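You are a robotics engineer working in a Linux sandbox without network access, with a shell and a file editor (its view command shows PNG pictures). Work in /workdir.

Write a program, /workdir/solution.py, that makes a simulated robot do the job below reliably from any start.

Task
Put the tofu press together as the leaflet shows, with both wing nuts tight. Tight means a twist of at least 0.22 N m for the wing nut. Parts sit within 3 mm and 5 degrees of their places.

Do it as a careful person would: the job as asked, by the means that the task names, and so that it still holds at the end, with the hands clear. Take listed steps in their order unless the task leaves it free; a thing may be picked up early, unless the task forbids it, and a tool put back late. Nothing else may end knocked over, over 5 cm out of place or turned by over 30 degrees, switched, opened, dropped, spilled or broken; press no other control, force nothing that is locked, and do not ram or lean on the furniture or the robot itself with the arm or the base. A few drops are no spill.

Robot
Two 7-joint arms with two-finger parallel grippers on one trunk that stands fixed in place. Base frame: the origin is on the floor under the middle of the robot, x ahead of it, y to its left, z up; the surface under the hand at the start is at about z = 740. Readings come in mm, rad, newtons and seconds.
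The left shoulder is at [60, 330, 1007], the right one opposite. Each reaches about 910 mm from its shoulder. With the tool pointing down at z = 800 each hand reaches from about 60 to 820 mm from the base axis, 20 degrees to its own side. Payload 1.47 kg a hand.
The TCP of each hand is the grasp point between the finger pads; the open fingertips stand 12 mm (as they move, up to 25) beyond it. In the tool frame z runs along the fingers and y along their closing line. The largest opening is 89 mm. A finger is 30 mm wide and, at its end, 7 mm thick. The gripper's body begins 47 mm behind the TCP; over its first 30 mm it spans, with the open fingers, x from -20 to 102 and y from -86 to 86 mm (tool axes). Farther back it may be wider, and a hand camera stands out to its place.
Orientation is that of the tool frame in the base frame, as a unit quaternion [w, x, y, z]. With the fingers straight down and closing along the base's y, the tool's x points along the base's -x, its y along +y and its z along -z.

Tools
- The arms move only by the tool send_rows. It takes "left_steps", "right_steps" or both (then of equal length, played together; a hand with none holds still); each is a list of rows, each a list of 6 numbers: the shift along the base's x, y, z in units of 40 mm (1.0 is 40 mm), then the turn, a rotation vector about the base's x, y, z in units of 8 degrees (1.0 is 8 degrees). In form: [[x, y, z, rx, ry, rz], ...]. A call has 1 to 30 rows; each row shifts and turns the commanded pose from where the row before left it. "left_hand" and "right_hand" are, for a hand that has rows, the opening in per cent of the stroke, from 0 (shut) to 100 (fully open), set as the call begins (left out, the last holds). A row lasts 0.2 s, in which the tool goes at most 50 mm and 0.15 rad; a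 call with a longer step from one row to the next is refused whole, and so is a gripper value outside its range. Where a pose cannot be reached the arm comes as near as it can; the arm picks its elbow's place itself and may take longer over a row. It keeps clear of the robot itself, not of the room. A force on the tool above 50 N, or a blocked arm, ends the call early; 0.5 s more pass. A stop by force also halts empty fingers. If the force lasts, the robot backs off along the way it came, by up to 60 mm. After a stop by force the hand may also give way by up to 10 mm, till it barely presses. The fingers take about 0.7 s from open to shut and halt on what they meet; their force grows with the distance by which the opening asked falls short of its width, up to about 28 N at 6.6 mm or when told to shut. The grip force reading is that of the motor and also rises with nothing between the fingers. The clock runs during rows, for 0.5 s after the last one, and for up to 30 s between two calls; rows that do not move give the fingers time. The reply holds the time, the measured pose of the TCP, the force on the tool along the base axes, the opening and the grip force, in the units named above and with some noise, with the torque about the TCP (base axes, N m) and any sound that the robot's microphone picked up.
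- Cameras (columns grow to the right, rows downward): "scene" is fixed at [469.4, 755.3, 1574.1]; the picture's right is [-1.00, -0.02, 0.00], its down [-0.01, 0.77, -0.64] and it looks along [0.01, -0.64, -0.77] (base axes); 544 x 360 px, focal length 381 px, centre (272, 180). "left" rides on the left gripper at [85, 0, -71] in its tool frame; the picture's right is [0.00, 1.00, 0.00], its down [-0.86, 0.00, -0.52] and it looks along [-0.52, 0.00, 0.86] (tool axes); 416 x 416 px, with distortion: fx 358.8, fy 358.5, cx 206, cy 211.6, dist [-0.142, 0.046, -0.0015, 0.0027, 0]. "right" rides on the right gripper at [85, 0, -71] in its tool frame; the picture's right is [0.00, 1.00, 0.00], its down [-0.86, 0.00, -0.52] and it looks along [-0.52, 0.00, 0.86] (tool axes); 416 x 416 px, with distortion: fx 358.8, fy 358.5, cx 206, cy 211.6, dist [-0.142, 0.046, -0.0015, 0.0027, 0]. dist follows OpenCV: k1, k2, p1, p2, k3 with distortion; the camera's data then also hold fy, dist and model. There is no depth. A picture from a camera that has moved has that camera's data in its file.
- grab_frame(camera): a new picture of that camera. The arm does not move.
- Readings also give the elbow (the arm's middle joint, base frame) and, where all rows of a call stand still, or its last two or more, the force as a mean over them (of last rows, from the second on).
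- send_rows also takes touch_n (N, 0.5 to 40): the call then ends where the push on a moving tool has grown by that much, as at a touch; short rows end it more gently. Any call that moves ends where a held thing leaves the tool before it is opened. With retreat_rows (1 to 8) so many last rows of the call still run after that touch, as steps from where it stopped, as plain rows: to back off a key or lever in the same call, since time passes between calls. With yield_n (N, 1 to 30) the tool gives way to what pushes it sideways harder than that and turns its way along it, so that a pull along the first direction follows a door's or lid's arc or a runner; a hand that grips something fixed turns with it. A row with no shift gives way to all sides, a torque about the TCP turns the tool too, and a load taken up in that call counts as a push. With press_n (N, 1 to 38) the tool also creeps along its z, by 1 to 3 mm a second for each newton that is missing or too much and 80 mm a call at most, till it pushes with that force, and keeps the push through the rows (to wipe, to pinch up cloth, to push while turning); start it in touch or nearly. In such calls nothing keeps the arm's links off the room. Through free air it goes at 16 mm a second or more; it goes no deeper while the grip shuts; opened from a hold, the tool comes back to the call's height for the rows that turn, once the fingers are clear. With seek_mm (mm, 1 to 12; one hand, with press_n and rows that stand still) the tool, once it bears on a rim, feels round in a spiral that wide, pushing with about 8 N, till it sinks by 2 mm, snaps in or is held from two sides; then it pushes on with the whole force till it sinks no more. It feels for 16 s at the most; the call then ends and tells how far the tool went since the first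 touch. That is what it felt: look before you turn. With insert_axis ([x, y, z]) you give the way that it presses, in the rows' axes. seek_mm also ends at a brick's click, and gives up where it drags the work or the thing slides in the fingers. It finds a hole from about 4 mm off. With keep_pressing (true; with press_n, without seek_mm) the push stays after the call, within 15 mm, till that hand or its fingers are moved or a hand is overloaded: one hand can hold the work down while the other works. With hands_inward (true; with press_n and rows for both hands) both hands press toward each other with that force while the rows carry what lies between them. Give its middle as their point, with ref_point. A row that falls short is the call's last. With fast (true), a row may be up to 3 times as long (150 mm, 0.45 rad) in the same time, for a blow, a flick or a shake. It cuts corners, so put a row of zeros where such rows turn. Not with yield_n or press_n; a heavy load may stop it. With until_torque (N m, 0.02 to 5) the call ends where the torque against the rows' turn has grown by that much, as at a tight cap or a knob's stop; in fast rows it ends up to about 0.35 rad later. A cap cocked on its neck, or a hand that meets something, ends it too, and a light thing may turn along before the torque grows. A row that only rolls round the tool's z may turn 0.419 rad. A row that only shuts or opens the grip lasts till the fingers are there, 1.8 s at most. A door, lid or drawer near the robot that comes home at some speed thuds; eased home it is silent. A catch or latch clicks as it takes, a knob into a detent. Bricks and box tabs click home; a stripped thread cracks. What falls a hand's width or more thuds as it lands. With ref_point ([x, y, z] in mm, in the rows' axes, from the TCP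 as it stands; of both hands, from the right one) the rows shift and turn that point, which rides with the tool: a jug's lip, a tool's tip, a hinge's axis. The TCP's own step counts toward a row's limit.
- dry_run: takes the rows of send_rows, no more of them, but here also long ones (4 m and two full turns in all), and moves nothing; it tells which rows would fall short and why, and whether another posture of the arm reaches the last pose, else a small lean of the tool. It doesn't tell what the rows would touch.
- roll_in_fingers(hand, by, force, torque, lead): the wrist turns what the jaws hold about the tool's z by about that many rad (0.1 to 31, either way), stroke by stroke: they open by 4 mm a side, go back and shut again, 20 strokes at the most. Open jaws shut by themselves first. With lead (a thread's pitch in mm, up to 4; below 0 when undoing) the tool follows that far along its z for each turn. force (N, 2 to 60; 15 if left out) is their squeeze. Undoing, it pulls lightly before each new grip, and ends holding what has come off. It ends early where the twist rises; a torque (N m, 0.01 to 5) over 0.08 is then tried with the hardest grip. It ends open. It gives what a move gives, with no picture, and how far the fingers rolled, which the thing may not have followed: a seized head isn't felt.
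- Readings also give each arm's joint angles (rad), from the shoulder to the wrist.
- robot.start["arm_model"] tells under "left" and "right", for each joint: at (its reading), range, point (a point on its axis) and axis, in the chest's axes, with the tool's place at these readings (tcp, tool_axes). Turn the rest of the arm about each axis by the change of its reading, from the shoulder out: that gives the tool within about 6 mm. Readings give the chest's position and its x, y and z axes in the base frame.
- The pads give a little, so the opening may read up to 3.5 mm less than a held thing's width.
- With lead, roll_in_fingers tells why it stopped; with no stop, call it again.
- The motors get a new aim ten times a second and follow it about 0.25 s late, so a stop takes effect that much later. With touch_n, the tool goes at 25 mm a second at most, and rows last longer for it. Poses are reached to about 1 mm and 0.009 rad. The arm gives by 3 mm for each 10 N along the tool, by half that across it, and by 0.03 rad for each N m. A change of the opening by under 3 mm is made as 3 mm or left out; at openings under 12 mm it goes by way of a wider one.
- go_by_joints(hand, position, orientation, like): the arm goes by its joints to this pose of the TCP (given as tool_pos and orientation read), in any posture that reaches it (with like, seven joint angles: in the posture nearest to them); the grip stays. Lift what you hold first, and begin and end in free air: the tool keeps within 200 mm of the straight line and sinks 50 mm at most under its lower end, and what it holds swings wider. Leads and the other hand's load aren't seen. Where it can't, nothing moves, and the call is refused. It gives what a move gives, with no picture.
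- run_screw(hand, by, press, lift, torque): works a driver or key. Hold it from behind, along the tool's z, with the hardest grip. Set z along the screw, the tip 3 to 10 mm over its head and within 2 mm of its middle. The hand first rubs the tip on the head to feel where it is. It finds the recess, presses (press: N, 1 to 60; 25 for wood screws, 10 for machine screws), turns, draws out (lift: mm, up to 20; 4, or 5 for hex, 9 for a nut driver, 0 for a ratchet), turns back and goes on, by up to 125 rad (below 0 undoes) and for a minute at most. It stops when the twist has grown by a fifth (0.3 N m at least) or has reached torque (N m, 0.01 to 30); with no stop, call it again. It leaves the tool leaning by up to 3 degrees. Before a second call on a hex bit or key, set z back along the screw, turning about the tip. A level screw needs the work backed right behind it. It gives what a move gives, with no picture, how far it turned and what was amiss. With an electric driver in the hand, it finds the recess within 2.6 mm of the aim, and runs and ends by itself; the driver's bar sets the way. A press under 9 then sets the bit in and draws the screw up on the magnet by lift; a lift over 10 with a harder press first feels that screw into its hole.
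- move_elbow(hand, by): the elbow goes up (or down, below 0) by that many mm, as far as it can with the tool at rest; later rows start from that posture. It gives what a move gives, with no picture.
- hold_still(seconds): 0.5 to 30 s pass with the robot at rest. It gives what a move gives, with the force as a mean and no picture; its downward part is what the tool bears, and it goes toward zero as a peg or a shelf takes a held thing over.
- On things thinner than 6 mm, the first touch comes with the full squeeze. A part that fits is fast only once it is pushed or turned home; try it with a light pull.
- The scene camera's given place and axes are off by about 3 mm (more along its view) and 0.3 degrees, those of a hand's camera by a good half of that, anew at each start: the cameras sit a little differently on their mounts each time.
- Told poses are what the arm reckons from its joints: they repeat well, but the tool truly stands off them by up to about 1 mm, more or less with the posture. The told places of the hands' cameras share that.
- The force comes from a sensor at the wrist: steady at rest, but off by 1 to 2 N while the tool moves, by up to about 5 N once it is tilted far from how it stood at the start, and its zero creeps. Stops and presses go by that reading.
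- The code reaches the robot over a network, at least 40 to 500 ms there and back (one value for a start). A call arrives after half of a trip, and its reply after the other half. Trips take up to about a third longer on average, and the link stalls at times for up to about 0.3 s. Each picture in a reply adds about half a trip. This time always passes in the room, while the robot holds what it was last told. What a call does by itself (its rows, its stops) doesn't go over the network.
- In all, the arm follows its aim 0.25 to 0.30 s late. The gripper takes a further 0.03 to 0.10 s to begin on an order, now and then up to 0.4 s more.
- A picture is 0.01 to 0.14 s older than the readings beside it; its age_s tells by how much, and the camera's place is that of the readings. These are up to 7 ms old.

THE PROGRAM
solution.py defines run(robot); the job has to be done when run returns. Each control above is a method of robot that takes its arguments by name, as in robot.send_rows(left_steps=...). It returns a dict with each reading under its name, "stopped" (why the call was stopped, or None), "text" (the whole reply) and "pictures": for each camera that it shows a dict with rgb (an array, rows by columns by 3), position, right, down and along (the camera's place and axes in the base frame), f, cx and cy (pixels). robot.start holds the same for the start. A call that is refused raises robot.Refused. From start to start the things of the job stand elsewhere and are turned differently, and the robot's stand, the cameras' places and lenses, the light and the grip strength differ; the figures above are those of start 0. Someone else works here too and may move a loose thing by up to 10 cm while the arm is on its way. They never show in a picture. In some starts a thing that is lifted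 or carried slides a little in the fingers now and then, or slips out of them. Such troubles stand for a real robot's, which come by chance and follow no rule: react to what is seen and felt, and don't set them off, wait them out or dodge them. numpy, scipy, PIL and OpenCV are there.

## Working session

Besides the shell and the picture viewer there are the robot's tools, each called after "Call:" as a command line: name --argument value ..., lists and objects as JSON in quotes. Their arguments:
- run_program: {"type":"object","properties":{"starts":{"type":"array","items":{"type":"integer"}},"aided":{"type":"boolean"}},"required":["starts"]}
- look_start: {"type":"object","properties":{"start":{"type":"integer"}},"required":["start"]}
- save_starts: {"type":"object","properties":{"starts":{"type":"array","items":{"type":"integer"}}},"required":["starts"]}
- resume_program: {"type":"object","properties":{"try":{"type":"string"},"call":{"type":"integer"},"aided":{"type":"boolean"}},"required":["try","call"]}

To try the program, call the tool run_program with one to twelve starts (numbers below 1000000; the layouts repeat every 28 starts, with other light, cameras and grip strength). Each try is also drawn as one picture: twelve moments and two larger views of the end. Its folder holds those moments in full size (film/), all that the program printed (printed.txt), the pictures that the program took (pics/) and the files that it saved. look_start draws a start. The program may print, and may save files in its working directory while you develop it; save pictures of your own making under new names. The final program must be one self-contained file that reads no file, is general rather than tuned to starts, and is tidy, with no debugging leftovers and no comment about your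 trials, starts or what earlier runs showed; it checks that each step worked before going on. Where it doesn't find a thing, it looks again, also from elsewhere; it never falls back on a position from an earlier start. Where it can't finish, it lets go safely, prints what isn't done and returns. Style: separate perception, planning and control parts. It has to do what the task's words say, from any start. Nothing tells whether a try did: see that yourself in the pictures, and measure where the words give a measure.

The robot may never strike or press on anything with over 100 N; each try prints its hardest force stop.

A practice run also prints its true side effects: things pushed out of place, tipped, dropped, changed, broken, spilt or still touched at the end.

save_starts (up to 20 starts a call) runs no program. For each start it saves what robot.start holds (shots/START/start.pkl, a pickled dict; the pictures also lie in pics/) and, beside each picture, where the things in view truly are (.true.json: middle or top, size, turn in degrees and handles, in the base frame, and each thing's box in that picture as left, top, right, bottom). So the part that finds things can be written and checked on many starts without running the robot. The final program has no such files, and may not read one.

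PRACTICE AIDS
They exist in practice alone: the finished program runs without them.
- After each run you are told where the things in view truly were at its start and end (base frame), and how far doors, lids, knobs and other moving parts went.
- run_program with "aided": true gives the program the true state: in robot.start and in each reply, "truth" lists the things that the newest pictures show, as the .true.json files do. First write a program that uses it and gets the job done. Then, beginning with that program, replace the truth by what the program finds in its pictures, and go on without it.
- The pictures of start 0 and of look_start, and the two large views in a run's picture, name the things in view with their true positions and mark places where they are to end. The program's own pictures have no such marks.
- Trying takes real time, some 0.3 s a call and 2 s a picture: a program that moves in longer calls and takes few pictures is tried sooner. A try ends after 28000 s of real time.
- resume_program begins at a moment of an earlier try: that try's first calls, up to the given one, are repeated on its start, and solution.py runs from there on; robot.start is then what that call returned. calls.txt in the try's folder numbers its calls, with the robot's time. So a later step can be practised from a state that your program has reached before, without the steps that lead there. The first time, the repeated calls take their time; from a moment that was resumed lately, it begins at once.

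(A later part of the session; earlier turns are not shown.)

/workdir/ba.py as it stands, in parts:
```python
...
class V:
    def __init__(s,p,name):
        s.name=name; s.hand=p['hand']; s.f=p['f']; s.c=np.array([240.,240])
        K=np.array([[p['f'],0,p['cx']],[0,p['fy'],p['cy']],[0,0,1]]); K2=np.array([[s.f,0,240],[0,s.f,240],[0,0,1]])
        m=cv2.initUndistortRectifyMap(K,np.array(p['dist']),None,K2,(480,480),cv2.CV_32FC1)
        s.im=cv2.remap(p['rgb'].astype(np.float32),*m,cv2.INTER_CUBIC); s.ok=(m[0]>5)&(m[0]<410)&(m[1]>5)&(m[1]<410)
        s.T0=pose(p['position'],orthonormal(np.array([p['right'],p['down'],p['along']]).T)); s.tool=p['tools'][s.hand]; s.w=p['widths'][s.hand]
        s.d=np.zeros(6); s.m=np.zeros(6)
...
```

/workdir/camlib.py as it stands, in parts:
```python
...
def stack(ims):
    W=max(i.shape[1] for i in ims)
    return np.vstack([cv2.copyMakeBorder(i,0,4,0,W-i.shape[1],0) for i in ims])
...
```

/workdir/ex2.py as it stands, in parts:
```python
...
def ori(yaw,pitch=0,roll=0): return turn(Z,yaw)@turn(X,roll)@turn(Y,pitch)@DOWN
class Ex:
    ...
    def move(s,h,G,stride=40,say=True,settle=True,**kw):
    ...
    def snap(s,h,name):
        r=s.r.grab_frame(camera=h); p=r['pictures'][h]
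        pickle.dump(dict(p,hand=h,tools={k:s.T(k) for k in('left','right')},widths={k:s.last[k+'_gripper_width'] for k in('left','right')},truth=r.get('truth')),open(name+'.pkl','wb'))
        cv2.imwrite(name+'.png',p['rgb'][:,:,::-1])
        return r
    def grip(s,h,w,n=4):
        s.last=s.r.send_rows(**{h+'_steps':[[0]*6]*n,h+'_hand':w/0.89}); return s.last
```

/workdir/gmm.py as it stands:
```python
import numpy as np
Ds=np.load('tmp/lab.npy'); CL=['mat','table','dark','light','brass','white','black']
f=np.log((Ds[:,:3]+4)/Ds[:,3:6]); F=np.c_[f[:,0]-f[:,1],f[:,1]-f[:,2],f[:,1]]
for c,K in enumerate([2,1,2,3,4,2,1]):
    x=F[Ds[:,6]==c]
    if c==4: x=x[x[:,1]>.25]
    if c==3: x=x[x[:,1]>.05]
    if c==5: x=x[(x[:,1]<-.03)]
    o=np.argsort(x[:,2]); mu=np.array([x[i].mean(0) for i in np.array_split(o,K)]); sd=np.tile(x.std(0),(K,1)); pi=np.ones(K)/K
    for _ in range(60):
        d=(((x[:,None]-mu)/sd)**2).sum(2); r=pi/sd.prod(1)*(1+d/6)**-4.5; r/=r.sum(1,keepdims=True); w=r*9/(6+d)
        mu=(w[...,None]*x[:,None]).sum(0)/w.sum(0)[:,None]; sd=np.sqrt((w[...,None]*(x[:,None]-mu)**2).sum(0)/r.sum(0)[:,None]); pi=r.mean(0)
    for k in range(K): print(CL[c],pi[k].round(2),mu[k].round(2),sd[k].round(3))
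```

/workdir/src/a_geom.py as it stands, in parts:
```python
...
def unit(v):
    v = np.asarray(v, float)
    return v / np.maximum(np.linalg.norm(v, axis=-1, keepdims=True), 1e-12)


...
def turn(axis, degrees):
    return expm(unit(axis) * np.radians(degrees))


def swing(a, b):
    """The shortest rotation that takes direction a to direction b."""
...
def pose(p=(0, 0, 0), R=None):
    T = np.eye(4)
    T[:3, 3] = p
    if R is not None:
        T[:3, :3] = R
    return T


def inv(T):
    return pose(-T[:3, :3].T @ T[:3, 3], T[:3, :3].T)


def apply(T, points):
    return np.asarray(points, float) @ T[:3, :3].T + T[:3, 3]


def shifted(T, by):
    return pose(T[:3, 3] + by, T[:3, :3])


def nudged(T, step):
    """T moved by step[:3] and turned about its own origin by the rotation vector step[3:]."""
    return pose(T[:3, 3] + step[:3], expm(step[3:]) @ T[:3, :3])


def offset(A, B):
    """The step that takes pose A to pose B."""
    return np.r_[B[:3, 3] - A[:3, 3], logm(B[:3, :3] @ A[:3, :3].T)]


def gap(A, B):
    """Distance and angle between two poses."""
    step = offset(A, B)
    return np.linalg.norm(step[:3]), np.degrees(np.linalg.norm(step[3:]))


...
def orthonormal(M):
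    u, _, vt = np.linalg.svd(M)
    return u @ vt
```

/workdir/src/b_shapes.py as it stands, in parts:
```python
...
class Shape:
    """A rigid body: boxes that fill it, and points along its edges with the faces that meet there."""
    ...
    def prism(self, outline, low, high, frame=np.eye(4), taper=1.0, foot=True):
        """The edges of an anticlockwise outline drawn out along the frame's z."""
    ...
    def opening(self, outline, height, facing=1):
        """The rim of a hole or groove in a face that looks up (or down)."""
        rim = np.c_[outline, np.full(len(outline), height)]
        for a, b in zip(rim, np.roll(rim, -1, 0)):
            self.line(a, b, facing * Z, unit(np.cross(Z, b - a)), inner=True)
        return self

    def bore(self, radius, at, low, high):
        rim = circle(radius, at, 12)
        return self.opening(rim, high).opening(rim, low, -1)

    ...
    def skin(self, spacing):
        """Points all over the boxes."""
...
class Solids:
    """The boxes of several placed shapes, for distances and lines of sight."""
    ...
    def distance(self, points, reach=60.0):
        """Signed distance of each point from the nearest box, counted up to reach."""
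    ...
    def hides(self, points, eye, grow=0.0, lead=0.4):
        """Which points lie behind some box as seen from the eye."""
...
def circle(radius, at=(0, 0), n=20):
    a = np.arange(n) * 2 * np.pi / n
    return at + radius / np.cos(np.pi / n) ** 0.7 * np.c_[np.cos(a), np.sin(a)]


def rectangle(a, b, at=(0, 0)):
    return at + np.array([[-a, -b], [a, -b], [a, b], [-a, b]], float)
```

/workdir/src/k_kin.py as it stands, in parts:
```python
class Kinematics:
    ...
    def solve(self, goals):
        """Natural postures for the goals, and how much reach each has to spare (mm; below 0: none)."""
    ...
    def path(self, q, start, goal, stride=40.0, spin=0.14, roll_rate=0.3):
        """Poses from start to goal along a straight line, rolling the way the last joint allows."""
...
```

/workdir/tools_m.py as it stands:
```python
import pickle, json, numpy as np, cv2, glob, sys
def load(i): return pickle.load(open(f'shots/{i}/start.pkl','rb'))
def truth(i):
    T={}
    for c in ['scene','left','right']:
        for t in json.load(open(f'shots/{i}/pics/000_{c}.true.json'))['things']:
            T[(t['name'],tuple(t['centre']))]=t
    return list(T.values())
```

```bash
cd /workdir; cat > src/c_models.py <<'E'
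TABLE_Z = 740.0                 # a first guess; the level is measured from the press base
MAT_THICKNESS, BASE_THICKNESS = 14.0, 22.0
ROD_X, ROD_TOP = 125.0, 117.0   # from the middle of the base's top face
THREAD_PITCH = 1.25
STROKE = 89.0
HALF_TURN = [np.eye(3), turn(Z, 180)]
ON_EDGE = pose(R=turn(X, 90))


class Kind:
    """A sort of part: its shape, the turns that leave it alike, and the ways it may lie."""

    def __init__(self, name, shape, ups, step, symmetry=HALF_TURN, is_round=False):
        self.name, self.shape, self.ups, self.step = name, shape, unit(ups), step
        self.symmetry, self.is_round = symmetry, is_round
        self.corners = shape.corners().reshape(-1, 3)
        self.radius = np.linalg.norm(self.corners, axis=1).max()
        self.skin = shape.skin(min(9.0, self.radius / 3.5))

    def attitudes(self):
        """Rotations that cover all the ways in which such a part may lie."""
        count = int(np.clip(self.radius * 0.7, 18, 90)) // 2 * 2
        found = []
        for up in self.ups:
            alike = any(np.allclose(S @ up, up) for S in self.symmetry[1:])
            yaws = np.arange(count // 2 if alike else count) * 360 / count
            found += [turn(Z, a) @ swing(up, Z) for a in (yaws[:1] if alike and self.is_round else yaws)]
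        return np.array(found)

    def nearest(self, T, like):
        """The pose that looks the same as T and is turned most like the other."""
        R = max((T[:3, :3] @ S for S in self.symmetry), key=lambda R: np.trace(R.T @ like[:3, :3]))
        if self.is_round:
            axis = R[:, 2] * np.sign(R[:, 2] @ like[:3, 2] + 1e-9)
            R = swing(like[:3, 2], axis) @ like[:3, :3]
        return pose(T[:3, 3], R)


def leaning(*tilts, count=4):
    """Directions that lean from z by these angles, all round half of the compass."""
    return [turn(Z, 180 * i / count) @ turn(Y, t) @ Z for t in tilts for i in range(count)]


def slab(shape, a, b, low, high):
    return shape.box([-a, -b, low], [a, b, high]).prism(rectangle(a, b), low, high)


def wall_shape(length, height, notches, frame):
    a, h, floor = length / 2, height / 2, height / 2 - 27.3
    shape = Shape("light").box([-a, -h, -5], [a, floor, 5], frame)
    outline, end = [(-a, -h), (a, -h), (a, h)], a
    for x in notches:
        side = [(6.9, h), (5.55, h - 2.6), (5.55, floor)]
        outline += [(x + u, v) for u, v in side] + [(x - u, v) for u, v in side[::-1]]
        shape.box([x + 6, floor, -5], [end, h, 5], frame)
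        end = x - 6
    return shape.box([-a, floor, -5], [end, h, 5], frame).prism(outline + [(-a, h)], -5, 5, frame)


def base_shape():
    shape = Shape("dark", 5).box([-150, -70, -BASE_THICKNESS], [150, 70, 0]).prism(rectangle(149.9, 69.9), -19, 0)
    for k in (-1, 1):
        shape.opening(rectangle(100.7, 5.6, (0, 35 * k)), 0)
        shape.box([k * ROD_X - 3.6, -3.6, 0], [k * ROD_X + 3.6, 3.6, ROD_TOP])
        shape.box([k * ROD_X - 7, -7, 0], [k * ROD_X + 7, 7, 6])
    return shape


def plate_shape():
    shape = slab(Shape("white", 4), 83, 29, -4, 4)
    return shape.bore(3.5, (39, 0), -4, 4).bore(3.5, (-39, 0), -4, 4)


def lid_shape():
    shape = slab(Shape("light", 2.5), 33, 29, -37, -25).box([-17.5, -10, -25], [17.5, 10, 37])
    return shape.prism(rectangle(17.4, 9.7), -25, 37, foot=False)


def bar_shape():
    shape = slab(Shape("dark", 4), 144.9, 14.9, -9, 9)
    return shape.bore(4.75, (ROD_X, 0), -9, 9).bore(4.75, (-ROD_X, 0), -9, 9)


def washer_shape():
    return Shape("white", 2).rod(12.4, -4, 4).prism(circle(12.4, n=32), -4, 4).bore(4.5, (0, 0), -4, 4)


def nut_shape():
    shape = Shape("brass", 1.5).rod(7.5, -11, -0.2, n=4).prism(circle(7.6), -11, -0.2).bore(4.6, (0, 0), -11, -0.2)
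    wing = [(7, -8.8), (19, -3), (21, 7), (20.3, 9.6), (18, 11), (13.5, 11), (11.5, 9.8), (7, 1)]
    for R in HALF_TURN:
        frame = pose(R=R) @ ON_EDGE
        shape.prism(wing, -1.75, 1.75, frame)
        shape.box([6, -4, -1.75], [19, 1, 1.75], frame).box([12, 0, -1.75], [20, 10.3, 1.75], frame)
    return shape


EITHER_FACE = HALF_TURN + [turn(X, 180), turn(Y, 180)]
BASE = Kind("press base", base_shape(), [Z], 12)
PLATE = Kind("drain plate", plate_shape(), [Z], 7, EITHER_FACE)
LONG_WALL = Kind("long wall", wall_shape(200, 68, (78, 0, -78), ON_EDGE), [Z, Y], 6)
SHORT_WALL = Kind("short wall", wall_shape(114, 52, (35, -35), inv(ON_EDGE)), [Z, Y], 5)
LID = Kind("pressing lid", lid_shape(), [Z, *leaning(19), turn(X, 73) @ Z, turn(Y, 76) @ Z], 7)
BAR = Kind("press bar", bar_shape(), [Z, Y], 7, EITHER_FACE)
WASHER = Kind("nylon washer", washer_shape(), [Z, *leaning(30, 55, 90, count=1)], 3, EITHER_FACE, is_round=True)
NUT = Kind("wing nut", nut_shape(), [Z, -Z, *leaning(30, 150), *leaning(60, 90, 120, count=6)], 3)
MAT = Shape("mat", 12).box([-420, -160, -MAT_THICKNESS], [420, 160, 0]).prism(rectangle(420, 160), -1, 0, foot=False)
TABLE = Shape().box([-1500, -1500, -60], [1500, 1500, 0])


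def rack_shape(kind):
    """The blocks or rails that hold a part of this kind at first, in the part's frame."""
    x, y, low, high = {PLATE: (60, 39, -11, -4), LONG_WALL: (70, 14, -34, -23), SHORT_WALL: (49, 14, -26, -15)}[kind]
    shape = Shape()
    for k in (-1, 1):
        for near, far in [(-y, y)] if kind is PLATE else [(5.5, y), (-y, -5.5)]:
            shape.box([k * x - 7, near, low], [k * x + 7, far, high])
    return shape


def fingertip(width):
    """How far the fingertips stand beyond the TCP at this opening."""
    return np.sqrt(55 ** 2 - (width / 2 - 9) ** 2) - 30


def finger_shape(width):
    shape, w, tip = Shape(), width / 2, fingertip(width)
    for k in (-1, 1):
        shape.box([-15.5, k * w, tip - 40], [15.5, k * (w + 7), tip])
        shape.box([-9, k * (w + 7), tip - 45], [9, k * (w + 14), tip - 9])
        shape.box([-14, k * (0.8 * w + 3), tip - 72], [14, k * (w + 18), tip - 40])
        shape.box([-8, k * (w + 18), tip - 80], [8, k * (w + 34), tip - 47])
        shape.box([-8, k * (w + 34), tip - 88], [8, k * (0.8 * w + 53), tip - 59])
    return shape


def hand_shape(width):
    shape = finger_shape(width)
    shape.box([-22, -52, -75], [29, 52, -45]).box([-33, -52, -125], [36, 52, -75])
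    shape.box([-39, -48, -185], [39, 48, -125]).box([-50, -50, -290], [50, 50, -185])
    shape.box([-57, -18, -119], [-33, 18, -81])
    return shape.box([74, -15, -98], [113, 15, -64]).box([36, -6, -126], [74, 6, -92])


E
cat > src/d_vision.py <<'E'
# ======================================================================================
# Perception: pictures, material colours, fitting shapes to edges, searching for parts.
# ======================================================================================
# Colours of the materials against the mat's: log(R/G), log(G/B), log(G); middles and spreads.
SWATCHES = {
    "mat": [((0.00, 0.00, -0.05), (0.04, 0.03, 0.25)), ((0.00, 0.04, -0.7), (0.05, 0.05, 0.3))],
    "table": [((0.35, 0.00, -0.15), (0.02, 0.025, 0.22)), ((0.35, 0.02, -0.7), (0.03, 0.035, 0.25))],
    "dark": [((0.49, -0.01, -0.35), (0.04, 0.04, 0.2)), ((0.51, 0.12, -1.15), (0.07, 0.07, 0.25))],
    "light": [((0.44, 0.28, -0.25), (0.035, 0.05, 0.22)), ((0.35, 0.15, 0.35), (0.06, 0.04, 0.15))],
    "brass": [((0.33, 0.9, -0.8), (0.13, 0.22, 0.35)), ((0.39, 0.52, 0.05), (0.05, 0.08, 0.22)),
              ((0.29, 0.35, 0.35), (0.06, 0.05, 0.18)), ((0.18, 0.55, -0.55), (0.1, 0.13, 0.25))],
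    "white": [((0.21, -0.17, 0.5), (0.03, 0.04, 0.18)), ((0.21, -0.1, 0.0), (0.045, 0.04, 0.25))],
    "black": [((0.26, -0.11, -1.15), (0.035, 0.045, 0.3))],
}
SIZE = 480
CENTRE = SIZE / 2


class Lens:
    """A hand's camera: how to straighten its pictures, and how it truly sits on the tool."""

    def __init__(self, picture, tool):
        self.f = float(picture["f"])
        told = np.array([[self.f, 0, picture["cx"]], [0, picture.get("fy", self.f), picture["cy"]], [0, 0, 1]])
        ideal = np.array([[self.f, 0, CENTRE], [0, self.f, CENTRE], [0, 0, 1]])
        bend = np.array(picture.get("dist", np.zeros(5)), float)
        self.maps = cv2.initUndistortRectifyMap(told, bend, None, ideal, (SIZE, SIZE), cv2.CV_32FC1)
        rows, columns = picture["rgb"].shape[:2]
        self.valid = (self.maps[0] > 3) & (self.maps[0] < columns - 4) & (self.maps[1] > 3) & (self.maps[1] < rows - 4)
        self.mount = inv(tool) @ self.told_pose(picture)
        self.error = np.zeros(6)
        self.mat_colour = np.array([118.0, 143.0, 113.0])

    @staticmethod
    def told_pose(picture):
        return pose(picture["position"], orthonormal(np.array([picture[k] for k in ("right", "down", "along")]).T))

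    def balance(self, rgb):
        """The mat's colour in this picture, or as last seen."""
        r, g, b = small = rgb[::4, ::4].reshape(-1, 3).T + 4.0
        green = (g > 1.08 * r) & (g > b) & (g > 50) & (b > 0.72 * r)
        if green.sum() > 300:
            self.mat_colour = np.median(small[:, green], 1)
        return self.mat_colour


class View:
    """One straightened picture, with the place of its camera and of the fingers in it."""

    def __init__(self, lens, picture, tool, width):
        self.lens, self.told, self.tool = lens, Lens.told_pose(picture), tool
        self.fingers = (finger_shape(width), tool)
        self.balance = lens.balance(picture["rgb"])
        self.image = cv2.remap(picture["rgb"].astype(np.float32), *lens.maps, cv2.INTER_CUBIC).clip(0, 255)
        self.shares = None
        self.place()

    def place(self):
        self.pose = self.told @ nudged(np.eye(4), self.lens.error)
        self.eye, self.to_camera = self.pose[:3, 3], inv(self.pose)

    def project(self, points):
        c = apply(self.to_camera, points)
        return CENTRE + self.lens.f * c[..., :2] / np.maximum(c[..., 2:], 5)

    def at(self, layer, points):
        """A layer's values where these points show; the layer's corner value stands for outside."""
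        u = np.clip(self.project(points) + 0.5, 0, SIZE - 1).astype(int)
        return layer[u[..., 1], u[..., 0]]

    def share(self, material):
        """How likely each pixel is to show this material."""
        if self.shares is None:
            logs = np.log((cv2.GaussianBlur(self.image, (0, 0), 0.7) + 4) / self.balance.astype(np.float32))
            tones = [logs[..., 0] - logs[..., 1], logs[..., 1] - logs[..., 2], logs[..., 1]]
            odds = {name: sum((1 + sum(((t - m) / s) ** 2 for t, m, s in zip(tones, middle, spread)) / 6) ** -4.5
                              / float(np.prod(spread) * len(swatches)) for middle, spread in swatches)
                    for name, swatches in SWATCHES.items()}
            total = sum(odds.values()) + 1e-3
            self.shares = {name: (255 * o / total * self.lens.valid).astype(np.uint8) for name, o in odds.items()}
        return self.shares[material].astype(np.float32) / 255

    def outline(self, placed, grow=0):
        """The pixels that these placed shapes cover."""
        mask = np.zeros((SIZE, SIZE), np.uint8)
        for shape, T in placed:
            for corners in self.project(apply(T, shape.corners())):
                hull = cv2.convexHull((corners.clip(-4000, 4000) * 8).astype(np.int32))
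                cv2.fillConvexPoly(mask, hull, 1, cv2.LINE_8, 3)
        return (cv2.dilate(mask, np.ones((2 * grow + 1,) * 2, np.uint8)) if grow else mask) > 0

    def evidence(self, material, known):
        """For each pixel, from -1 to 1, whether it shows a not yet known thing of this material."""
        share = self.share(material)
        if material == "brass":
            share = share + 0.3 * self.share("light")
        elif material == "light":
            share = share + 0.5 * self.share("brass")
        layer = 2 * share - 1
        others = self.outline([(s, T) for s, T in known if s.colour not in (material, None)], 1)
        layer[others] = np.clip(layer[others], -0.3, 0.3 if material == "brass" else 1)
        layer[self.outline([(s, T) for s, T in known if s.colour in (material, None)] + [self.fingers], 2)] = 0
        return layer * self.lens.valid


class EdgeMatch:
    """The edges of a placed shape that a view should show, each paired with an edge in the picture."""

    def __init__(self, shape, T, view, blockers, reach):
        R, points = T[:3, :3], apply(T, shape.edge)
        sight = unit(view.eye - points) @ R
        a, b = (shape.face_a * sight).sum(1), (shape.face_b * sight).sum(1)
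        rim = ((a > 0) != (b > 0)) & ~shape.inner
        shown = np.where(shape.inner, a > 0.15, rim | ((np.minimum(a, b) > 0.06) & ~shape.smooth))
        i = np.flatnonzero(shown & view.at(view.lens.valid, points))
        i = i[~Solids([(shape, T)]).hides(points[i], view.eye, -0.2, 1.5)]
        i = i[~Solids([view.fingers]).hides(points[i], view.eye, 1.0)]
        i = i[~blockers.hides(points[i], view.eye, 0.3, 2.5)]
        self.view, self.local, self.rim, self.count = view, shape.edge[i], rim[i], len(i)
        self.normal, self.target = np.zeros((2, self.count, 2))
        self.trust, self.support = np.zeros((2, self.count))
        if self.count:
            spot = view.project(points[i])
            along = unit(view.project(points[i] + 0.1 * shape.tangent[i] @ R.T) - spot)
            outward = view.project(points[i] + 0.1 * (shape.face_a[i] + shape.face_b[i]) @ R.T) - spot
            self.normal = along[:, ::-1] * [1, -1]
            self.normal *= np.where((self.normal * outward).sum(1) < 0, -1, 1)[:, None]
            self.scan(spot, along, shape.colour, shape.inner[i], reach)

    def scan(self, spot, along, material, inner, reach):
        steps = np.arange(-reach - 3, reach + 3.01, 0.5)
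        line = spot[:, None] + steps[:, None] * self.normal[:, None]

        def sample(layer, aside=0.0, how=cv2.INTER_LINEAR):
            grid = (line + aside * along[:, None]).astype(np.float32)
            return cv2.remap(layer, grid[..., 0], grid[..., 1], how)

        colour = sum(sample(self.view.image, k, cv2.INTER_CUBIC) for k in (-1, 0, 1)) / 3
        change = colour[:, 6:-4] - colour[:, 4:-6]
        hue = change - change.mean(2, keepdims=True)
        slope = np.sqrt((change ** 2).sum(2) + 8 * (hue ** 2).sum(2))
        peak = (slope[:, 1:-1] >= slope[:, 2:]) & (slope[:, 1:-1] >= slope[:, :-2])
        strength = slope[:, 1:-1] / (slope[:, 1:-1] + 6 + 0.1 * colour[:, 6:-6].mean(2))
        own = sample(self.view.shares[material] if self.view.shares else
                     (255 * self.view.share(material)).astype(np.uint8)) / 255
        inside = np.maximum(own[:, 1:-11], own[:, 3:-9])
        outside = np.minimum(own[:, 11:-1], own[:, 9:-3])
        fits = np.where(self.rim[:, None], (0.3 + 0.7 * inside) * (1 - 0.4 * outside),
                        0.3 + 0.5 * np.where(inner[:, None], np.maximum(inside, outside), (inside + outside) / 2))
        steps = steps[6:-6]
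        merit = peak * strength ** 2 * fits * (sample(self.view.lens.valid.astype(np.uint8))[:, 6:-6] > 0)
        k, n = (merit * np.exp(-(steps / (0.75 * reach)) ** 2 / 2)).argmax(1), np.arange(self.count)
        before, here, after = slope[n, k], slope[n, k + 1], slope[n, k + 2]
        away = steps[k] + np.clip(0.25 * (after - before) / np.maximum(2 * here - before - after, 1e-3), -0.5, 0.5)
        self.target = spot + away[:, None] * self.normal
        self.trust = np.minimum(1, 2.5 * merit[n, k])
        self.support = self.trust * np.exp(-(away / 0.9) ** 2 / 2)

    def rows(self, T):
        """Each edge's miss in pixels, and how it answers to steps of the shape and of the camera."""
        points = apply(T, self.local)
        c = apply(self.view.to_camera, points)
        miss = ((self.target - self.view.project(points)) * self.normal).sum(1)
        pull = np.c_[self.normal, -(self.normal * c[:, :2]).sum(1) / c[:, 2]] * self.view.lens.f / c[:, 2:]
        world = pull @ self.view.pose[:3, :3].T
        return miss, np.c_[world, np.cross(points - T[:3, 3], world)], -np.c_[pull, np.cross(c, pull)]

    def weights(self, miss, reach):
        return self.trust / (1 + (miss / (0.35 * reach)) ** 2) ** 2


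class Fit:
    """A shape's pose as the views show it, how well they bear it out (0 to 1), and on how many points."""

    def __init__(self, T, matches, information):
        self.pose, self.information = T, information
        self.count = sum(m.count for m in matches)
        self.quality = sum(m.support.sum() for m in matches) / (self.count + 10)


def doubt(shift, spin, R=np.eye(3)):
    """The weight of a belief in a pose: spreads in mm and degrees, along and about the axes R."""
    spreads = np.r_[np.broadcast_to(shift, 3), np.radians(np.broadcast_to(spin, 3))]
    axes = np.kron(np.eye(2), R)
    return axes @ np.diag(spreads ** -2.0) @ axes.T


def refine(shape, guess, views, blockers, belief, reaches=(8, 5, 3, 2, 1.5), start=None):
    """Move a shape from the guess until its edges lie on those in the views."""
    T = guess if start is None else start
    for reach in reaches:
        matches = [m for m in (EdgeMatch(shape, T, v, blockers, reach) for v in views) if m.count]
        for _ in range(3):
            H, g = belief.copy(), belief @ offset(T, guess)
            for match in matches:
                miss, J, _ = match.rows(T)
                w = match.weights(miss, reach) * min(1.0, (2 / reach) ** 2)
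                H, g = H + J.T @ (J * w[:, None]), g + J.T @ (w * miss)
            T = nudged(T, np.linalg.solve(H, g))
    return Fit(T, [EdgeMatch(shape, T, v, blockers, 1.5) for v in views], H)


def calibrate(views, placed, blockers):
    """Find how a camera truly sits on its tool from its views of things at rest."""
    lens, poses = views[0].lens, [T for _, T in placed]
    size = 6 + 6 * len(placed) + 3 * len(views)
    belief = np.diag(np.r_[np.diag(doubt(1.5, 0.2)), np.tile(np.diag(doubt(20, 5)), len(placed)),
                           np.full(3 * len(views), 0.4 ** -2)])
    for reach in (4, 3, 2, 1.5, 1.5):
        H, g = belief.copy(), np.zeros(size)
        g[:6] = -belief[:6, :6] @ lens.error
        for (i, (shape, _)), (j, view) in itertools.product(enumerate(placed), enumerate(views)):
            match = EdgeMatch(shape, poses[i], view, blockers, reach)
            miss, by_shape, by_camera = match.rows(poses[i])
            J = np.zeros((match.count, size))
            J[:, :6], J[:, 6 + 6 * i:12 + 6 * i] = by_camera, by_shape
            J[:, size - 3 * (j + 1):size - 3 * j] = by_shape[:, :3]
            w = match.weights(miss, reach)
            H, g = H + J.T @ (J * w[:, None]), g + J.T @ (w * miss)
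        step = np.linalg.solve(H, g)
        lens.error = lens.error + step[:6]
        poses = [nudged(T, step[6 + 6 * i:12 + 6 * i]) for i, T in enumerate(poses)]
        for view in views:
            view.place()


def covered(layer, view, corners):
    """The sum of a layer over the pixels that these boxes cover, in square mm at their distance."""
    spots = view.project(corners)
    low = np.clip(spots.min((0, 1)), 0, SIZE - 1).astype(int)
    high = np.clip(spots.max((0, 1)) + 2, 1, SIZE).astype(int)
    patch = layer[low[1]:high[1], low[0]:high[0]]
    if not patch.size:
        return 0.0
    mask = np.zeros(patch.shape, np.uint8)
    for box in ((spots - low).clip(-4000, 4000) * 8).astype(np.int32):
        cv2.fillConvexPoly(mask, cv2.convexHull(box), 1, cv2.LINE_8, 3)
    return float(patch[mask > 0].sum()) * (np.linalg.norm(corners.mean((0, 1)) - view.eye) / view.lens.f) ** 2


def best_apart(positions, rotations, scores, spacing, degrees, count):
    """Indices of the best scores, leaving out those that lie much as a better one does."""
    left, chosen = np.argsort(-scores), []
    while len(left) and len(chosen) < count:
        chosen.append(left[0])
        alike = np.einsum("nij,ij->n", rotations[left], rotations[left[0]]) > 1 + 2 * np.cos(np.radians(degrees))
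        left = left[~(alike & (np.linalg.norm(positions[left] - positions[left[0]], axis=1) < spacing))]
    return np.array(chosen, int)


def propose(kind, views, layers, ground, low, high, count):
    """Rough poses at rest on the ground, between low and high, that cover the most evidence."""
    axes = [np.arange(a, b + 1, kind.step) for a, b in zip(low, high)]
    spots = np.stack(np.meshgrid(*axes), -1).reshape(-1, 2)
    attitudes = kind.attitudes()
    lifts = np.unique(np.round(-(kind.corners @ attitudes[:, 2].T).min(0) / 8) * 8)
    grown = [cv2.dilate(layer, np.ones((5, 5), np.uint8) if kind.step > 3 else np.ones((9, 9), np.uint8)) for layer in layers]
    heat = np.max([sum(v.at(g, np.c_[spots, ground(spots) + lift]) for v, g in zip(views, grown)) for lift in lifts], 0)
    spots = spots[np.argsort(-heat)[:min(900, (heat > 0.5).sum())]]
    if not len(spots):
        return []
    which, R = np.repeat(np.arange(len(spots)), len(attitudes)), np.tile(attitudes, (len(spots), 1, 1))
    order = np.random.default_rng(0).permutation(len(kind.skin))
    feet = kind.corners[np.unique((kind.corners @ attitudes[:, 2].T).argsort(0)[:4])][:40]
    at, scores = np.c_[spots[which], np.zeros(len(which))], np.zeros(len(which))
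    for i, attitude in enumerate(attitudes):
        foot = feet @ attitude.T
        at[i::len(attitudes), 2] = (ground(spots[:, None] + foot[:, :2]) - foot[:, 2]).max(1)
    for probes, keep in ((order[:10], 12000), (order[10:60], 2500)):
        points = at[:, None] + 0.85 * kind.skin[probes] @ R.transpose(0, 2, 1)
        scores = scores + sum(v.at(layer, points).sum(1) for v, layer in zip(views, layers))
        best = np.argsort(-scores)[:keep]
        at, R, scores = at[best], R[best], scores[best]
    best = best_apart(at, R, scores, 1.5 * kind.step, 25, 250)
    at, R, boxes = at[best], R[best], kind.shape.corners()
    scores = np.array([sum(covered(layer, v, boxes @ r.T + p) for v, layer in zip(views, layers)) for p, r in zip(at, R)])
    best = best_apart(at, R, scores, max(3 * kind.step, 0.4 * kind.radius), 35, count)
    return [pose(at[i], R[i]) for i in best if scores[i] > 0]


def search(kind, views, known, ground, low, high, count=10):
    """Parts of this kind that the views show beside the known things, the best borne out first."""
    layers = [v.evidence(kind.shape.colour, known) for v in views]
    blockers, boxes, fits = Solids(known), kind.shape.corners(), []
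    for guess in propose(kind, views, layers, ground, low, high, count):
        seeing = [v for v in views if v.at(v.lens.valid, apply(guess, kind.corners)).mean() > 0.25]
        fit = refine(kind.shape, guess, seeing, blockers, doubt((10, 10, 3), 12), (8, 6, 4, 3, 2))
        placed = apply(fit.pose, boxes)
        area = sum(covered(np.abs(layer), v, placed) for v, layer in zip(views, layers))
        fit.evidence = sum(covered(layer, v, placed) for v, layer in zip(views, layers))
        fit.purity = fit.evidence / (area + 50)
        if fit.purity > 0.1 and fit.count > 25:
            fits.append(fit)
    return sorted(fits, key=lambda f: -f.quality * np.sqrt(f.evidence))


E
cat > t_search.py <<'E'
from tools_m import *
import time,os
for f in 'a_geom b_shapes c_models d_vision'.split(): exec(open(f'src/{f}.py').read())
np.set_printoptions(precision=1,suppress=True,linewidth=170)
KN={k.name:k for k in (BASE,PLATE,LONG_WALL,SHORT_WALL,LID,BAR,WASHER,NUT)}
def tpose(t):
    c=np.array(t['centre'],float); R=turn(Z,t['yaw'])
    if t['name']=='press base': c[2]=776
    if t['tilt']==90: R=R@turn(X,90)
    return pose(c,R)
if __name__=='__main__':
    L={}; V={}
    for f in sorted(glob.glob('runs/006_start1/[b-fl-s]*.pkl')):
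        p=pickle.load(open(f,'rb')); h=p['hand']; L.setdefault(h,Lens(p,p['tools'][h])); V[os.path.basename(f)[:-4]]=View(L[h],p,p['tools'][h],89)
    ground=lambda xy: np.where((np.abs(xy[...,0]-450)<160)&(np.abs(xy[...,1]-150)<420),754.,740.)
    T=[(KN[t['name']],tpose(t)) for t in truth(1) if t['name'] in KN]
    for k,vs in [(BASE,'b0 b1'),(BAR,'b0 b3'),(PLATE,'p0 l1'),(LONG_WALL,'l1 l2'),(SHORT_WALL,'s1 s2'),(LID,'d0 d1'),(LID,'s1 s2'),(WASHER,'p0 p1'),(NUT,'s1 s2'),(NUT,'m0 m1'),(NUT,'n0')]:
        t=time.time(); known=[(a.shape,b) for a,b in T if a is BASE and k is not BASE]
        F=search(k,[V[n] for n in vs.split()],known,ground,(200,-350),(700,620))
        print(k.name,vs,len(k.attitudes()),'%.1fs'%(time.time()-t))
        for f in F[:4]:
            e=min((gap(k.nearest(f.pose,b),b) for a,b in T if a is k))
            print('   ',f.pose[:3,3],'err %.1f %.1f q %.2f n %d pur %.2f ev %d'%(*e,f.quality,f.count,f.purity,f.evidence))
    for h,vs in(('left','b0 b1 b2 b3'),('right','s0 s1 s2 d0 d1')):
        calibrate([V[n] for n in vs.split()],[(a.shape,b) for a,b in T if a in(BASE,SHORT_WALL,BAR,LID)],Solids([(a.shape,b) for a,b in T])); print(L[h].error[:3],np.degrees(L[h].error[3:])*10)
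E
python3 t_search.py
```

```text
press base b0 b1 45 0.5s
    [448.4  80.1 775.8] err 70.0 0.5 q 0.66 n 644 pur 0.58 ev 33776
    [448.2 238.5 776. ] err 88.5 0.5 q 0.56 n 715 pur 0.55 ev 34879
    [447.3  10.7 774.5] err 139.3 1.2 q 0.44 n 479 pur 0.49 ev 23016
    [452.8 167.6 776.8] err 17.8 4.5 q 0.24 n 774 pur 0.69 ev 46414
press bar b0 b3 90 0.4s
    [576.4 149.3 759.6] err 3.7 0.6 q 0.91 n 535 pur 0.89 ev 19760
    [576.6 216.  759.2] err 66.1 0.5 q 0.80 n 409 pur 0.64 ev 12665
    [576.3  84.7 759.8] err 65.4 0.7 q 0.72 n 467 pur 0.76 ev 14543
    [570.3 149.3 765.2] err 5.2 88.8 q 0.53 n 523 pur 0.89 ev 17447
drain plate p0 l1 30 0.3s
    [403.7 445.3 765.2] err 1.4 0.6 q 0.89 n 318 pur 0.95 ev 22074
    [403.6 480.1 765.3] err 35.1 0.8 q 0.49 n 318 pur 0.54 ev 12720
    [403.7 399.5 765.5] err 45.5 0.8 q 0.47 n 316 pur 0.41 ev 9912
    [403.8 358.2 764.4] err 86.8 1.7 q 0.35 n 261 pur 0.14 ev 2987
long wall l1 l2 111 0.4s
    [576.  443.4 781.5] err 6.8 0.3 q 0.73 n 693 pur 0.93 ev 8813
    [494.  442.9 780.6] err 7.7 0.2 q 0.75 n 607 pur 0.91 ev 5714
    [576.8 396.5 778.6] err 49.4 1.2 q 0.44 n 674 pur 0.58 ev 5486
    [494.2 399.4 781.1] err 46.1 1.2 q 0.47 n 599 pur 0.76 ev 4399
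short wall s1 s2 63 0.3s
    [499.5 -95.3 780.9] err 1.0 0.4 q 0.87 n 310 pur 0.95 ev 3149
    [423.1 -94.8 779.9] err 1.9 3.3 q 0.66 n 404 pur 0.95 ev 5172
    [ 574.9 -122.6  779.9] err 27.6 1.2 q 0.44 n 408 pur 0.41 ev 2917
    [ 595.9 -269.5  758.4] err 177.0 100.6 q 0.49 n 57 pur 0.96 ev 2021
pressing lid d0 d1 260 0.4s
    [ 578.1 -242.2  790.5] err 0.6 0.5 q 0.65 n 424 pur 0.95 ev 7682
    [ 579.6 -240.2  795.3] err 4.9 14.9 q 0.26 n 472 pur 0.73 ev 5994
    [ 577.5 -234.2  790. ] err 7.9 90.0 q 0.26 n 378 pur 0.66 ev 5418
    [ 566.  -243.3  798.8] err 14.4 21.7 q 0.24 n 509 pur 0.65 ev 5015
pressing lid s1 s2 260 0.3s
    [ 574.7 -244.9  792. ] err 4.5 7.8 q 0.54 n 136 pur 0.96 ev 2781
    [ 577.6 -253.   798.5] err 13.3 85.7 q 0.35 n 36 pur 0.98 ev 2334
    [ 570.6 -241.9  799.5] err 11.3 15.2 q 0.32 n 94 pur 0.90 ev 2485
    [ 566.8 -241.8  802.9] err 16.3 90.7 q 0.21 n 50 pur 0.82 ev 2157
nylon washer p0 p1 38 0.3s
    [394.4 373.1 762.3] err 65.8 21.2 q 0.18 n 132 pur 0.92 ev 1151
    [403.5 371.9 761.3] err 72.3 30.1 q 0.18 n 132 pur 0.91 ev 1108
    [411.1 373.2 763.2] err 79.5 21.3 q 0.15 n 127 pur 0.94 ev 1146
    [402.  372.5 764.2] err 71.7 33.6 q 0.15 n 131 pur 0.92 ev 1079
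wing nut s1 s2 486 0.6s
    [ 352.8 -151.2  762.8] err 3.3 0.9 q 0.81 n 346 pur 0.79 ev 950
    [ 353.  -151.1  763.4] err 2.8 5.9 q 0.75 n 354 pur 0.78 ev 935
    [ 353.  -151.2  763.4] err 2.9 7.0 q 0.75 n 341 pur 0.79 ev 926
    [ 353.  -151.2  763.5] err 2.7 12.0 q 0.67 n 363 pur 0.78 ev 918
wing nut m0 m1 486 0.8s
    [ 438.8 -185.4  761.7] err 1.5 1.3 q 0.75 n 374 pur 0.88 ev 853
    [ 438.9 -185.4  761.8] err 1.4 22.2 q 0.55 n 390 pur 0.83 ev 824
    [ 439.4 -186.3  763.1] err 2.6 34.4 q 0.40 n 373 pur 0.75 ev 748
    [ 438.5 -188.3  765.4] err 5.5 84.6 q 0.39 n 394 pur 0.71 ev 622
wing nut n0 486 0.3s
    [ 441.6 -184.5  759.6] err 3.6 1.5 q 0.74 n 152 pur 0.91 ev 604
    [ 441.5 -184.5  759.9] err 3.3 1.6 q 0.74 n 152 pur 0.91 ev 602
    [ 432.9 -181.4  771.1] err 11.3 80.4 q 0.43 n 151 pur 0.80 ev 494
    [ 434.6 -182.1  769.3] err 8.7 71.8 q 0.41 n 156 pur 0.76 ev 496
[-0.9 -0.3 -0.2] [-1.2 -0.1  0.5]
[-1.1  0.2  0.5] [-1.7  0.7 -0.2]
```

```bash
cd /workdir; python3 - <<'E'
s=open('src/d_vision.py').read()
a=s.index('def propose(')
s=s[:a]+'''class Search:
    """Looks in several views for parts of one kind that lie on the ground beside the known things."""

    def __init__(self, kind, views, known, ground):
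        self.kind, self.views, self.ground, self.blockers = kind, views, ground, Solids(known)
        self.layers = [v.evidence(kind.shape.colour, known) for v in views]
        self.boxes, self.attitudes = kind.shape.corners(), kind.attitudes()
        self.feet = kind.corners[np.unique((kind.corners @ self.attitudes[:, 2].T).argsort(0)[:4])]

    def rest_height(self, spots, R):
        feet = self.feet @ R.T
        return (self.ground(spots[..., None, :] + feet[:, :2]) - feet[:, 2]).max(-1)

    def cover(self, T, layers=None):
        placed = apply(T, self.boxes)
        return sum(covered(layer, v, placed) for v, layer in zip(self.views, layers or self.layers))

    def spots(self, low, high):
        """Places between low and high where the views show something of the part's colour."""
        axes = [np.arange(a, b + 1, self.kind.step) for a, b in zip(low, high)]
        spots = np.stack(np.meshgrid(*axes), -1).reshape(-1, 2)
        grown = [cv2.dilate(layer, np.ones((7, 7), np.uint8)) for layer in self.layers]
        lifts = np.unique(np.round(-(self.feet @ self.attitudes[:, 2].T).min(0) / 8) * 8)
        heat = np.max([sum(v.at(g, np.c_[spots, self.ground(spots) + lift]) for v, g in zip(self.views, grown))
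                       for lift in lifts], 0)
        return spots[np.argsort(-heat)[:min(500000 // len(self.attitudes), (heat > 0.5).sum())]]

    def guesses(self, spots, count):
        """Rough poses over these spots that cover the most evidence."""
        kind = self.kind
        at = np.vstack([np.c_[spots, self.rest_height(spots, R)] for R in self.attitudes])
        R, scores = np.repeat(self.attitudes, len(spots), 0), 0
        order = np.random.default_rng(0).permutation(len(kind.skin))
        for probes, keep in ((order[:8], 20000), (order[8:70], 3000)):
            points = at[:, None] + 0.85 * kind.skin[probes] @ R.transpose(0, 2, 1)
            scores = scores + sum(v.at(layer, points).sum(1) for v, layer in zip(self.views, self.layers))
            best = np.argsort(-scores)[:keep]
            at, R, scores = at[best], R[best], scores[best]
        best = best_apart(at, R, scores, 1.5 * kind.step, min(25, 700 / kind.radius), 300)
        at, R = at[best], R[best]
        scores = np.array([self.cover(pose(p, r)) for p, r in zip(at, R)])
        best = best_apart(at, R, scores, max(3 * kind.step, 0.4 * kind.radius), 35, count)
        return [pose(at[i], R[i]) for i in best if scores[i] > 0]

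    def climb(self, T):
        """Slide and turn a pose on the ground to where it covers the most evidence."""
        best, size = self.cover(T), float(self.kind.step)
        for _ in range(25):
            before = best
            long = unit(T[:3, 0] * [1, 1, 0] + 1e-6 * X)
            for way in (np.r_[long, 0, 0, 0], np.r_[np.cross(Z, long), 0, 0, 0], np.r_[0, 0, 0, Z / self.kind.radius]):
                for sign in (1, -1):
                    trial = nudged(T, sign * size * way)
                    trial[2, 3] = self.rest_height(trial[:2, 3], trial[:3, :3])
                    score = self.cover(trial)
                    if score > best:
                        T, best = trial, score
                        break
            size /= 2 if best == before else 1
            if size < 0.7:
                break
        return T

    def examine(self, guess):
        """The fit near a guess, with how much evidence it covers and how purely."""
        shape = self.kind.shape
        views = [v for v in self.views if v.at(v.lens.valid, apply(guess, self.kind.skin)).mean() > 0.2]
        tilt = 1 if np.abs(guess[2, :3]).max() > 0.999 and self.kind.radius > 30 else 10
        rough = refine(shape, guess, views, self.blockers, doubt((5, 5, 0.3 * tilt), (tilt, tilt, 10)), (6, 4))
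        fit = refine(shape, rough.pose, views, self.blockers, doubt((5, 5, 2), 10), (4, 3, 2, 2))
        fit.evidence = self.cover(fit.pose)
        fit.purity = fit.evidence / (self.cover(fit.pose, [np.abs(layer) for layer in self.layers]) + 50)
        return fit

    def run(self, low, high, count=10):
        """The fits found between low and high, the best borne out first."""
        spots = self.spots(low, high)
        fits = [self.examine(self.climb(T)) for T in self.guesses(spots, count)] if len(spots) else []
        fits = [f for f in fits if f.purity > 0.1 and f.count > 25]
        return sorted(fits, key=lambda f: -f.quality * np.sqrt(f.evidence))


'''
open('src/d_vision.py','w').write(s)
s=open('src/c_models.py').read()
s=s.replace('bar_shape(), [Z, Y], 7','bar_shape(), [Z, Y, turn(X, 25) @ Z, turn(X, 60) @ Z], 7')
open('src/c_models.py','w').write(s)
s=open('t_search.py').read()
s=s.replace("search(k,[V[n] for n in vs.split()],known,ground,(200,-350),(700,620))","Search(k,[V[n] for n in vs.split()],known,ground).run((200,-350),(700,620))").replace('F[:4]','F[:3]').replace("if a is BASE and k is not BASE]","if (a is BASE and k is not BASE) or (a is PLATE and k is WASHER)]")
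open('t_search.py','w').write(s)
E
python3 t_search.py
```

```text
press base b0 b1 45 1.0s
    [448.4 150.3 775.7] err 1.7 0.4 q 0.86 n 778 pur 0.81 ev 54380
    [448.4 150.3 775.7] err 1.7 0.4 q 0.86 n 778 pur 0.81 ev 54395
    [448.4 150.3 775.7] err 1.7 0.4 q 0.86 n 778 pur 0.81 ev 54394
press bar b0 b3 270 0.7s
    [576.4 149.3 759.6] err 3.7 0.6 q 0.91 n 535 pur 0.89 ev 19759
    [576.4 149.  759.6] err 3.8 60.0 q 0.63 n 529 pur 0.91 ev 20015
    [576.4 148.9 759.6] err 3.8 60.1 q 0.63 n 529 pur 0.91 ev 20045
drain plate p0 l1 30 0.5s
    [403.7 445.3 765.1] err 1.4 0.6 q 0.89 n 318 pur 0.95 ev 22082
    [403.4 445.4 764.6] err 1.6 1.5 q 0.82 n 322 pur 0.95 ev 22113
    [403.2 445.2 763.6] err 2.3 2.7 q 0.72 n 322 pur 0.95 ev 22066
long wall l1 l2 111 0.8s
    [575.8 443.7 782.7] err 5.5 0.3 q 0.72 n 694 pur 0.94 ev 8857
    [575.8 443.7 782.9] err 5.3 0.3 q 0.71 n 694 pur 0.94 ev 8849
    [575.8 443.7 783.1] err 5.1 0.2 q 0.70 n 693 pur 0.94 ev 8850
short wall s1 s2 63 0.5s
    [575.4 -95.8 778.5] err 1.8 0.4 q 0.81 n 408 pur 0.92 ev 6292
    [575.4 -95.8 778.5] err 1.8 0.4 q 0.80 n 408 pur 0.91 ev 6279
    [423.9 -96.1 779.2] err 1.8 0.5 q 0.80 n 404 pur 0.84 ev 4832
pressing lid d0 d1 260 0.6s
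    [ 578.1 -242.   790.8] err 0.2 0.5 q 0.65 n 424 pur 0.95 ev 7711
    [ 578.1 -242.   790.8] err 0.2 0.5 q 0.65 n 424 pur 0.95 ev 7711
    [ 578.1 -242.   790.8] err 0.2 0.5 q 0.65 n 424 pur 0.95 ev 7711
pressing lid s1 s2 260 0.5s
    [ 568.2 -250.6  796.3] err 14.1 20.4 q 0.50 n 90 pur 0.94 ev 2634
    [ 579.  -251.2  789.2] err 9.5 11.6 q 0.42 n 112 pur 0.96 ev 2810
    [ 569.1 -239.5  797.5] err 11.3 19.7 q 0.42 n 107 pur 0.91 ev 2574
nylon washer p0 p1 38 0.5s
    [342.  330.2 755.7] err 3.1 4.7 q 0.73 n 121 pur 0.89 ev 1426
    [310.9 418.9 755.4] err 3.4 4.3 q 0.77 n 129 pur 0.85 ev 1107
    [342.2 329.7 757.8] err 2.3 17.4 q 0.63 n 122 pur 0.86 ev 1379
wing nut s1 s2 486 0.6s
    [ 352.7 -151.2  762.8] err 3.4 0.9 q 0.81 n 346 pur 0.79 ev 951
    [ 352.8 -151.2  762.9] err 3.3 1.2 q 0.81 n 346 pur 0.79 ev 949
    [ 353.3 -152.1  765.4] err 2.7 20.7 q 0.49 n 335 pur 0.71 ev 856
wing nut m0 m1 486 0.8s
    [ 438.8 -185.4  761.7] err 1.5 1.3 q 0.75 n 374 pur 0.88 ev 852
    [ 438.8 -185.4  761.7] err 1.5 1.4 q 0.74 n 374 pur 0.88 ev 854
    [ 438.8 -185.5  761.8] err 1.5 1.4 q 0.74 n 374 pur 0.87 ev 852
wing nut n0 486 0.4s
    [ 441.8 -184.5  759.4] err 3.8 1.6 q 0.74 n 152 pur 0.92 ev 606
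    [ 440.6 -184.2  761. ] err 1.9 1.5 q 0.73 n 151 pur 0.91 ev 600
    [ 442.9 -184.5  759.5] err 4.7 16.3 q 0.41 n 194 pur 0.86 ev 589
[-0.9 -0.3 -0.2] [-1.2 -0.1  0.5]
[-1.1  0.2  0.5] [-1.7  0.7 -0.2]
```

```bash
cd /workdir; cat > plan2.py <<'E'
def run(robot):
    x=Ex(robot); h='right'
    np.set_printoptions(precision=2,suppress=True,linewidth=170)
    x.move('left',pose([350,480,1060],ori(90)),say=False)
    def rep(tag,G=None):
        r=x.last; o=offset(G,x.T(h)) if G is not None else np.r_[x.T(h)[:3,3],0,0,0]
        print(tag,o[:3],np.degrees(o[3:]),r['stopped'],'F',r[h+'_ft_force'],'T',r[h+'_ft_torque'],'w',r[h+'_gripper_width'],r[h+'_finger_force'],[k for k in r if 'sound' in k and r[k]])
    for G in (pose([420,-120,950],ori(120)),pose([500,-100,930],ori(90,20))):
        x.move(h,G,say=False); rep('first',G)
        x.last=robot.send_rows(right_steps=[[0]*6]*2); rep('still',G)
        for i in range(4): x.move(h,G,say=False); rep('corr',G)
    x.move(h,pose([355,-150,900],ori(90)),say=False)
    x.grip(h,35)
    G=pose([355,-150,754+2+25],ori(90)); x.move(h,G,say=False,stride=20); x.move(h,G,say=False); rep('at nut',G)
    x.grip(h,0); rep('gripped',G)
    x.move(h,shifted(G,[0,0,170]),say=False); x.snap(h,'held')
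    G=pose([450,25,893+23+25],ori(150)); x.move(h,G,say=False); x.move(h,G,say=False); rep('hover',G); x.snap(h,'hover')
    x.move(h,shifted(G,[0,0,-19]),say=False);x.move(h,shifted(G,[0,0,-19]),say=False); rep('near',G)
    x.last=robot.send_rows(right_steps=[[0,0,-1/40,0,0,0]]*16,touch_n=3); rep('touch',G); print(x.last['text'].split('\n')[:3]); x.snap(h,'touch')
    for i in range(3):
        x.last=robot.send_rows(right_steps=[[0,0,0,0,0,-60/6/8]]*6,press_n=4,until_torque=0.3); rep('turn',G)
    x.snap(h,'turned')
    x.last=robot.send_rows(right_steps=[[0,0,.3/40,0,0,0]]*8,touch_n=4); rep('pull',G)
    print(x.last['text'])
    x.grip(h,56); rep('open',G); x.snap(h,'open')
E
cat src/a_geom.py src/k_kin.py ex2.py plan2.py > solution.py
```

```text
(no output)
```

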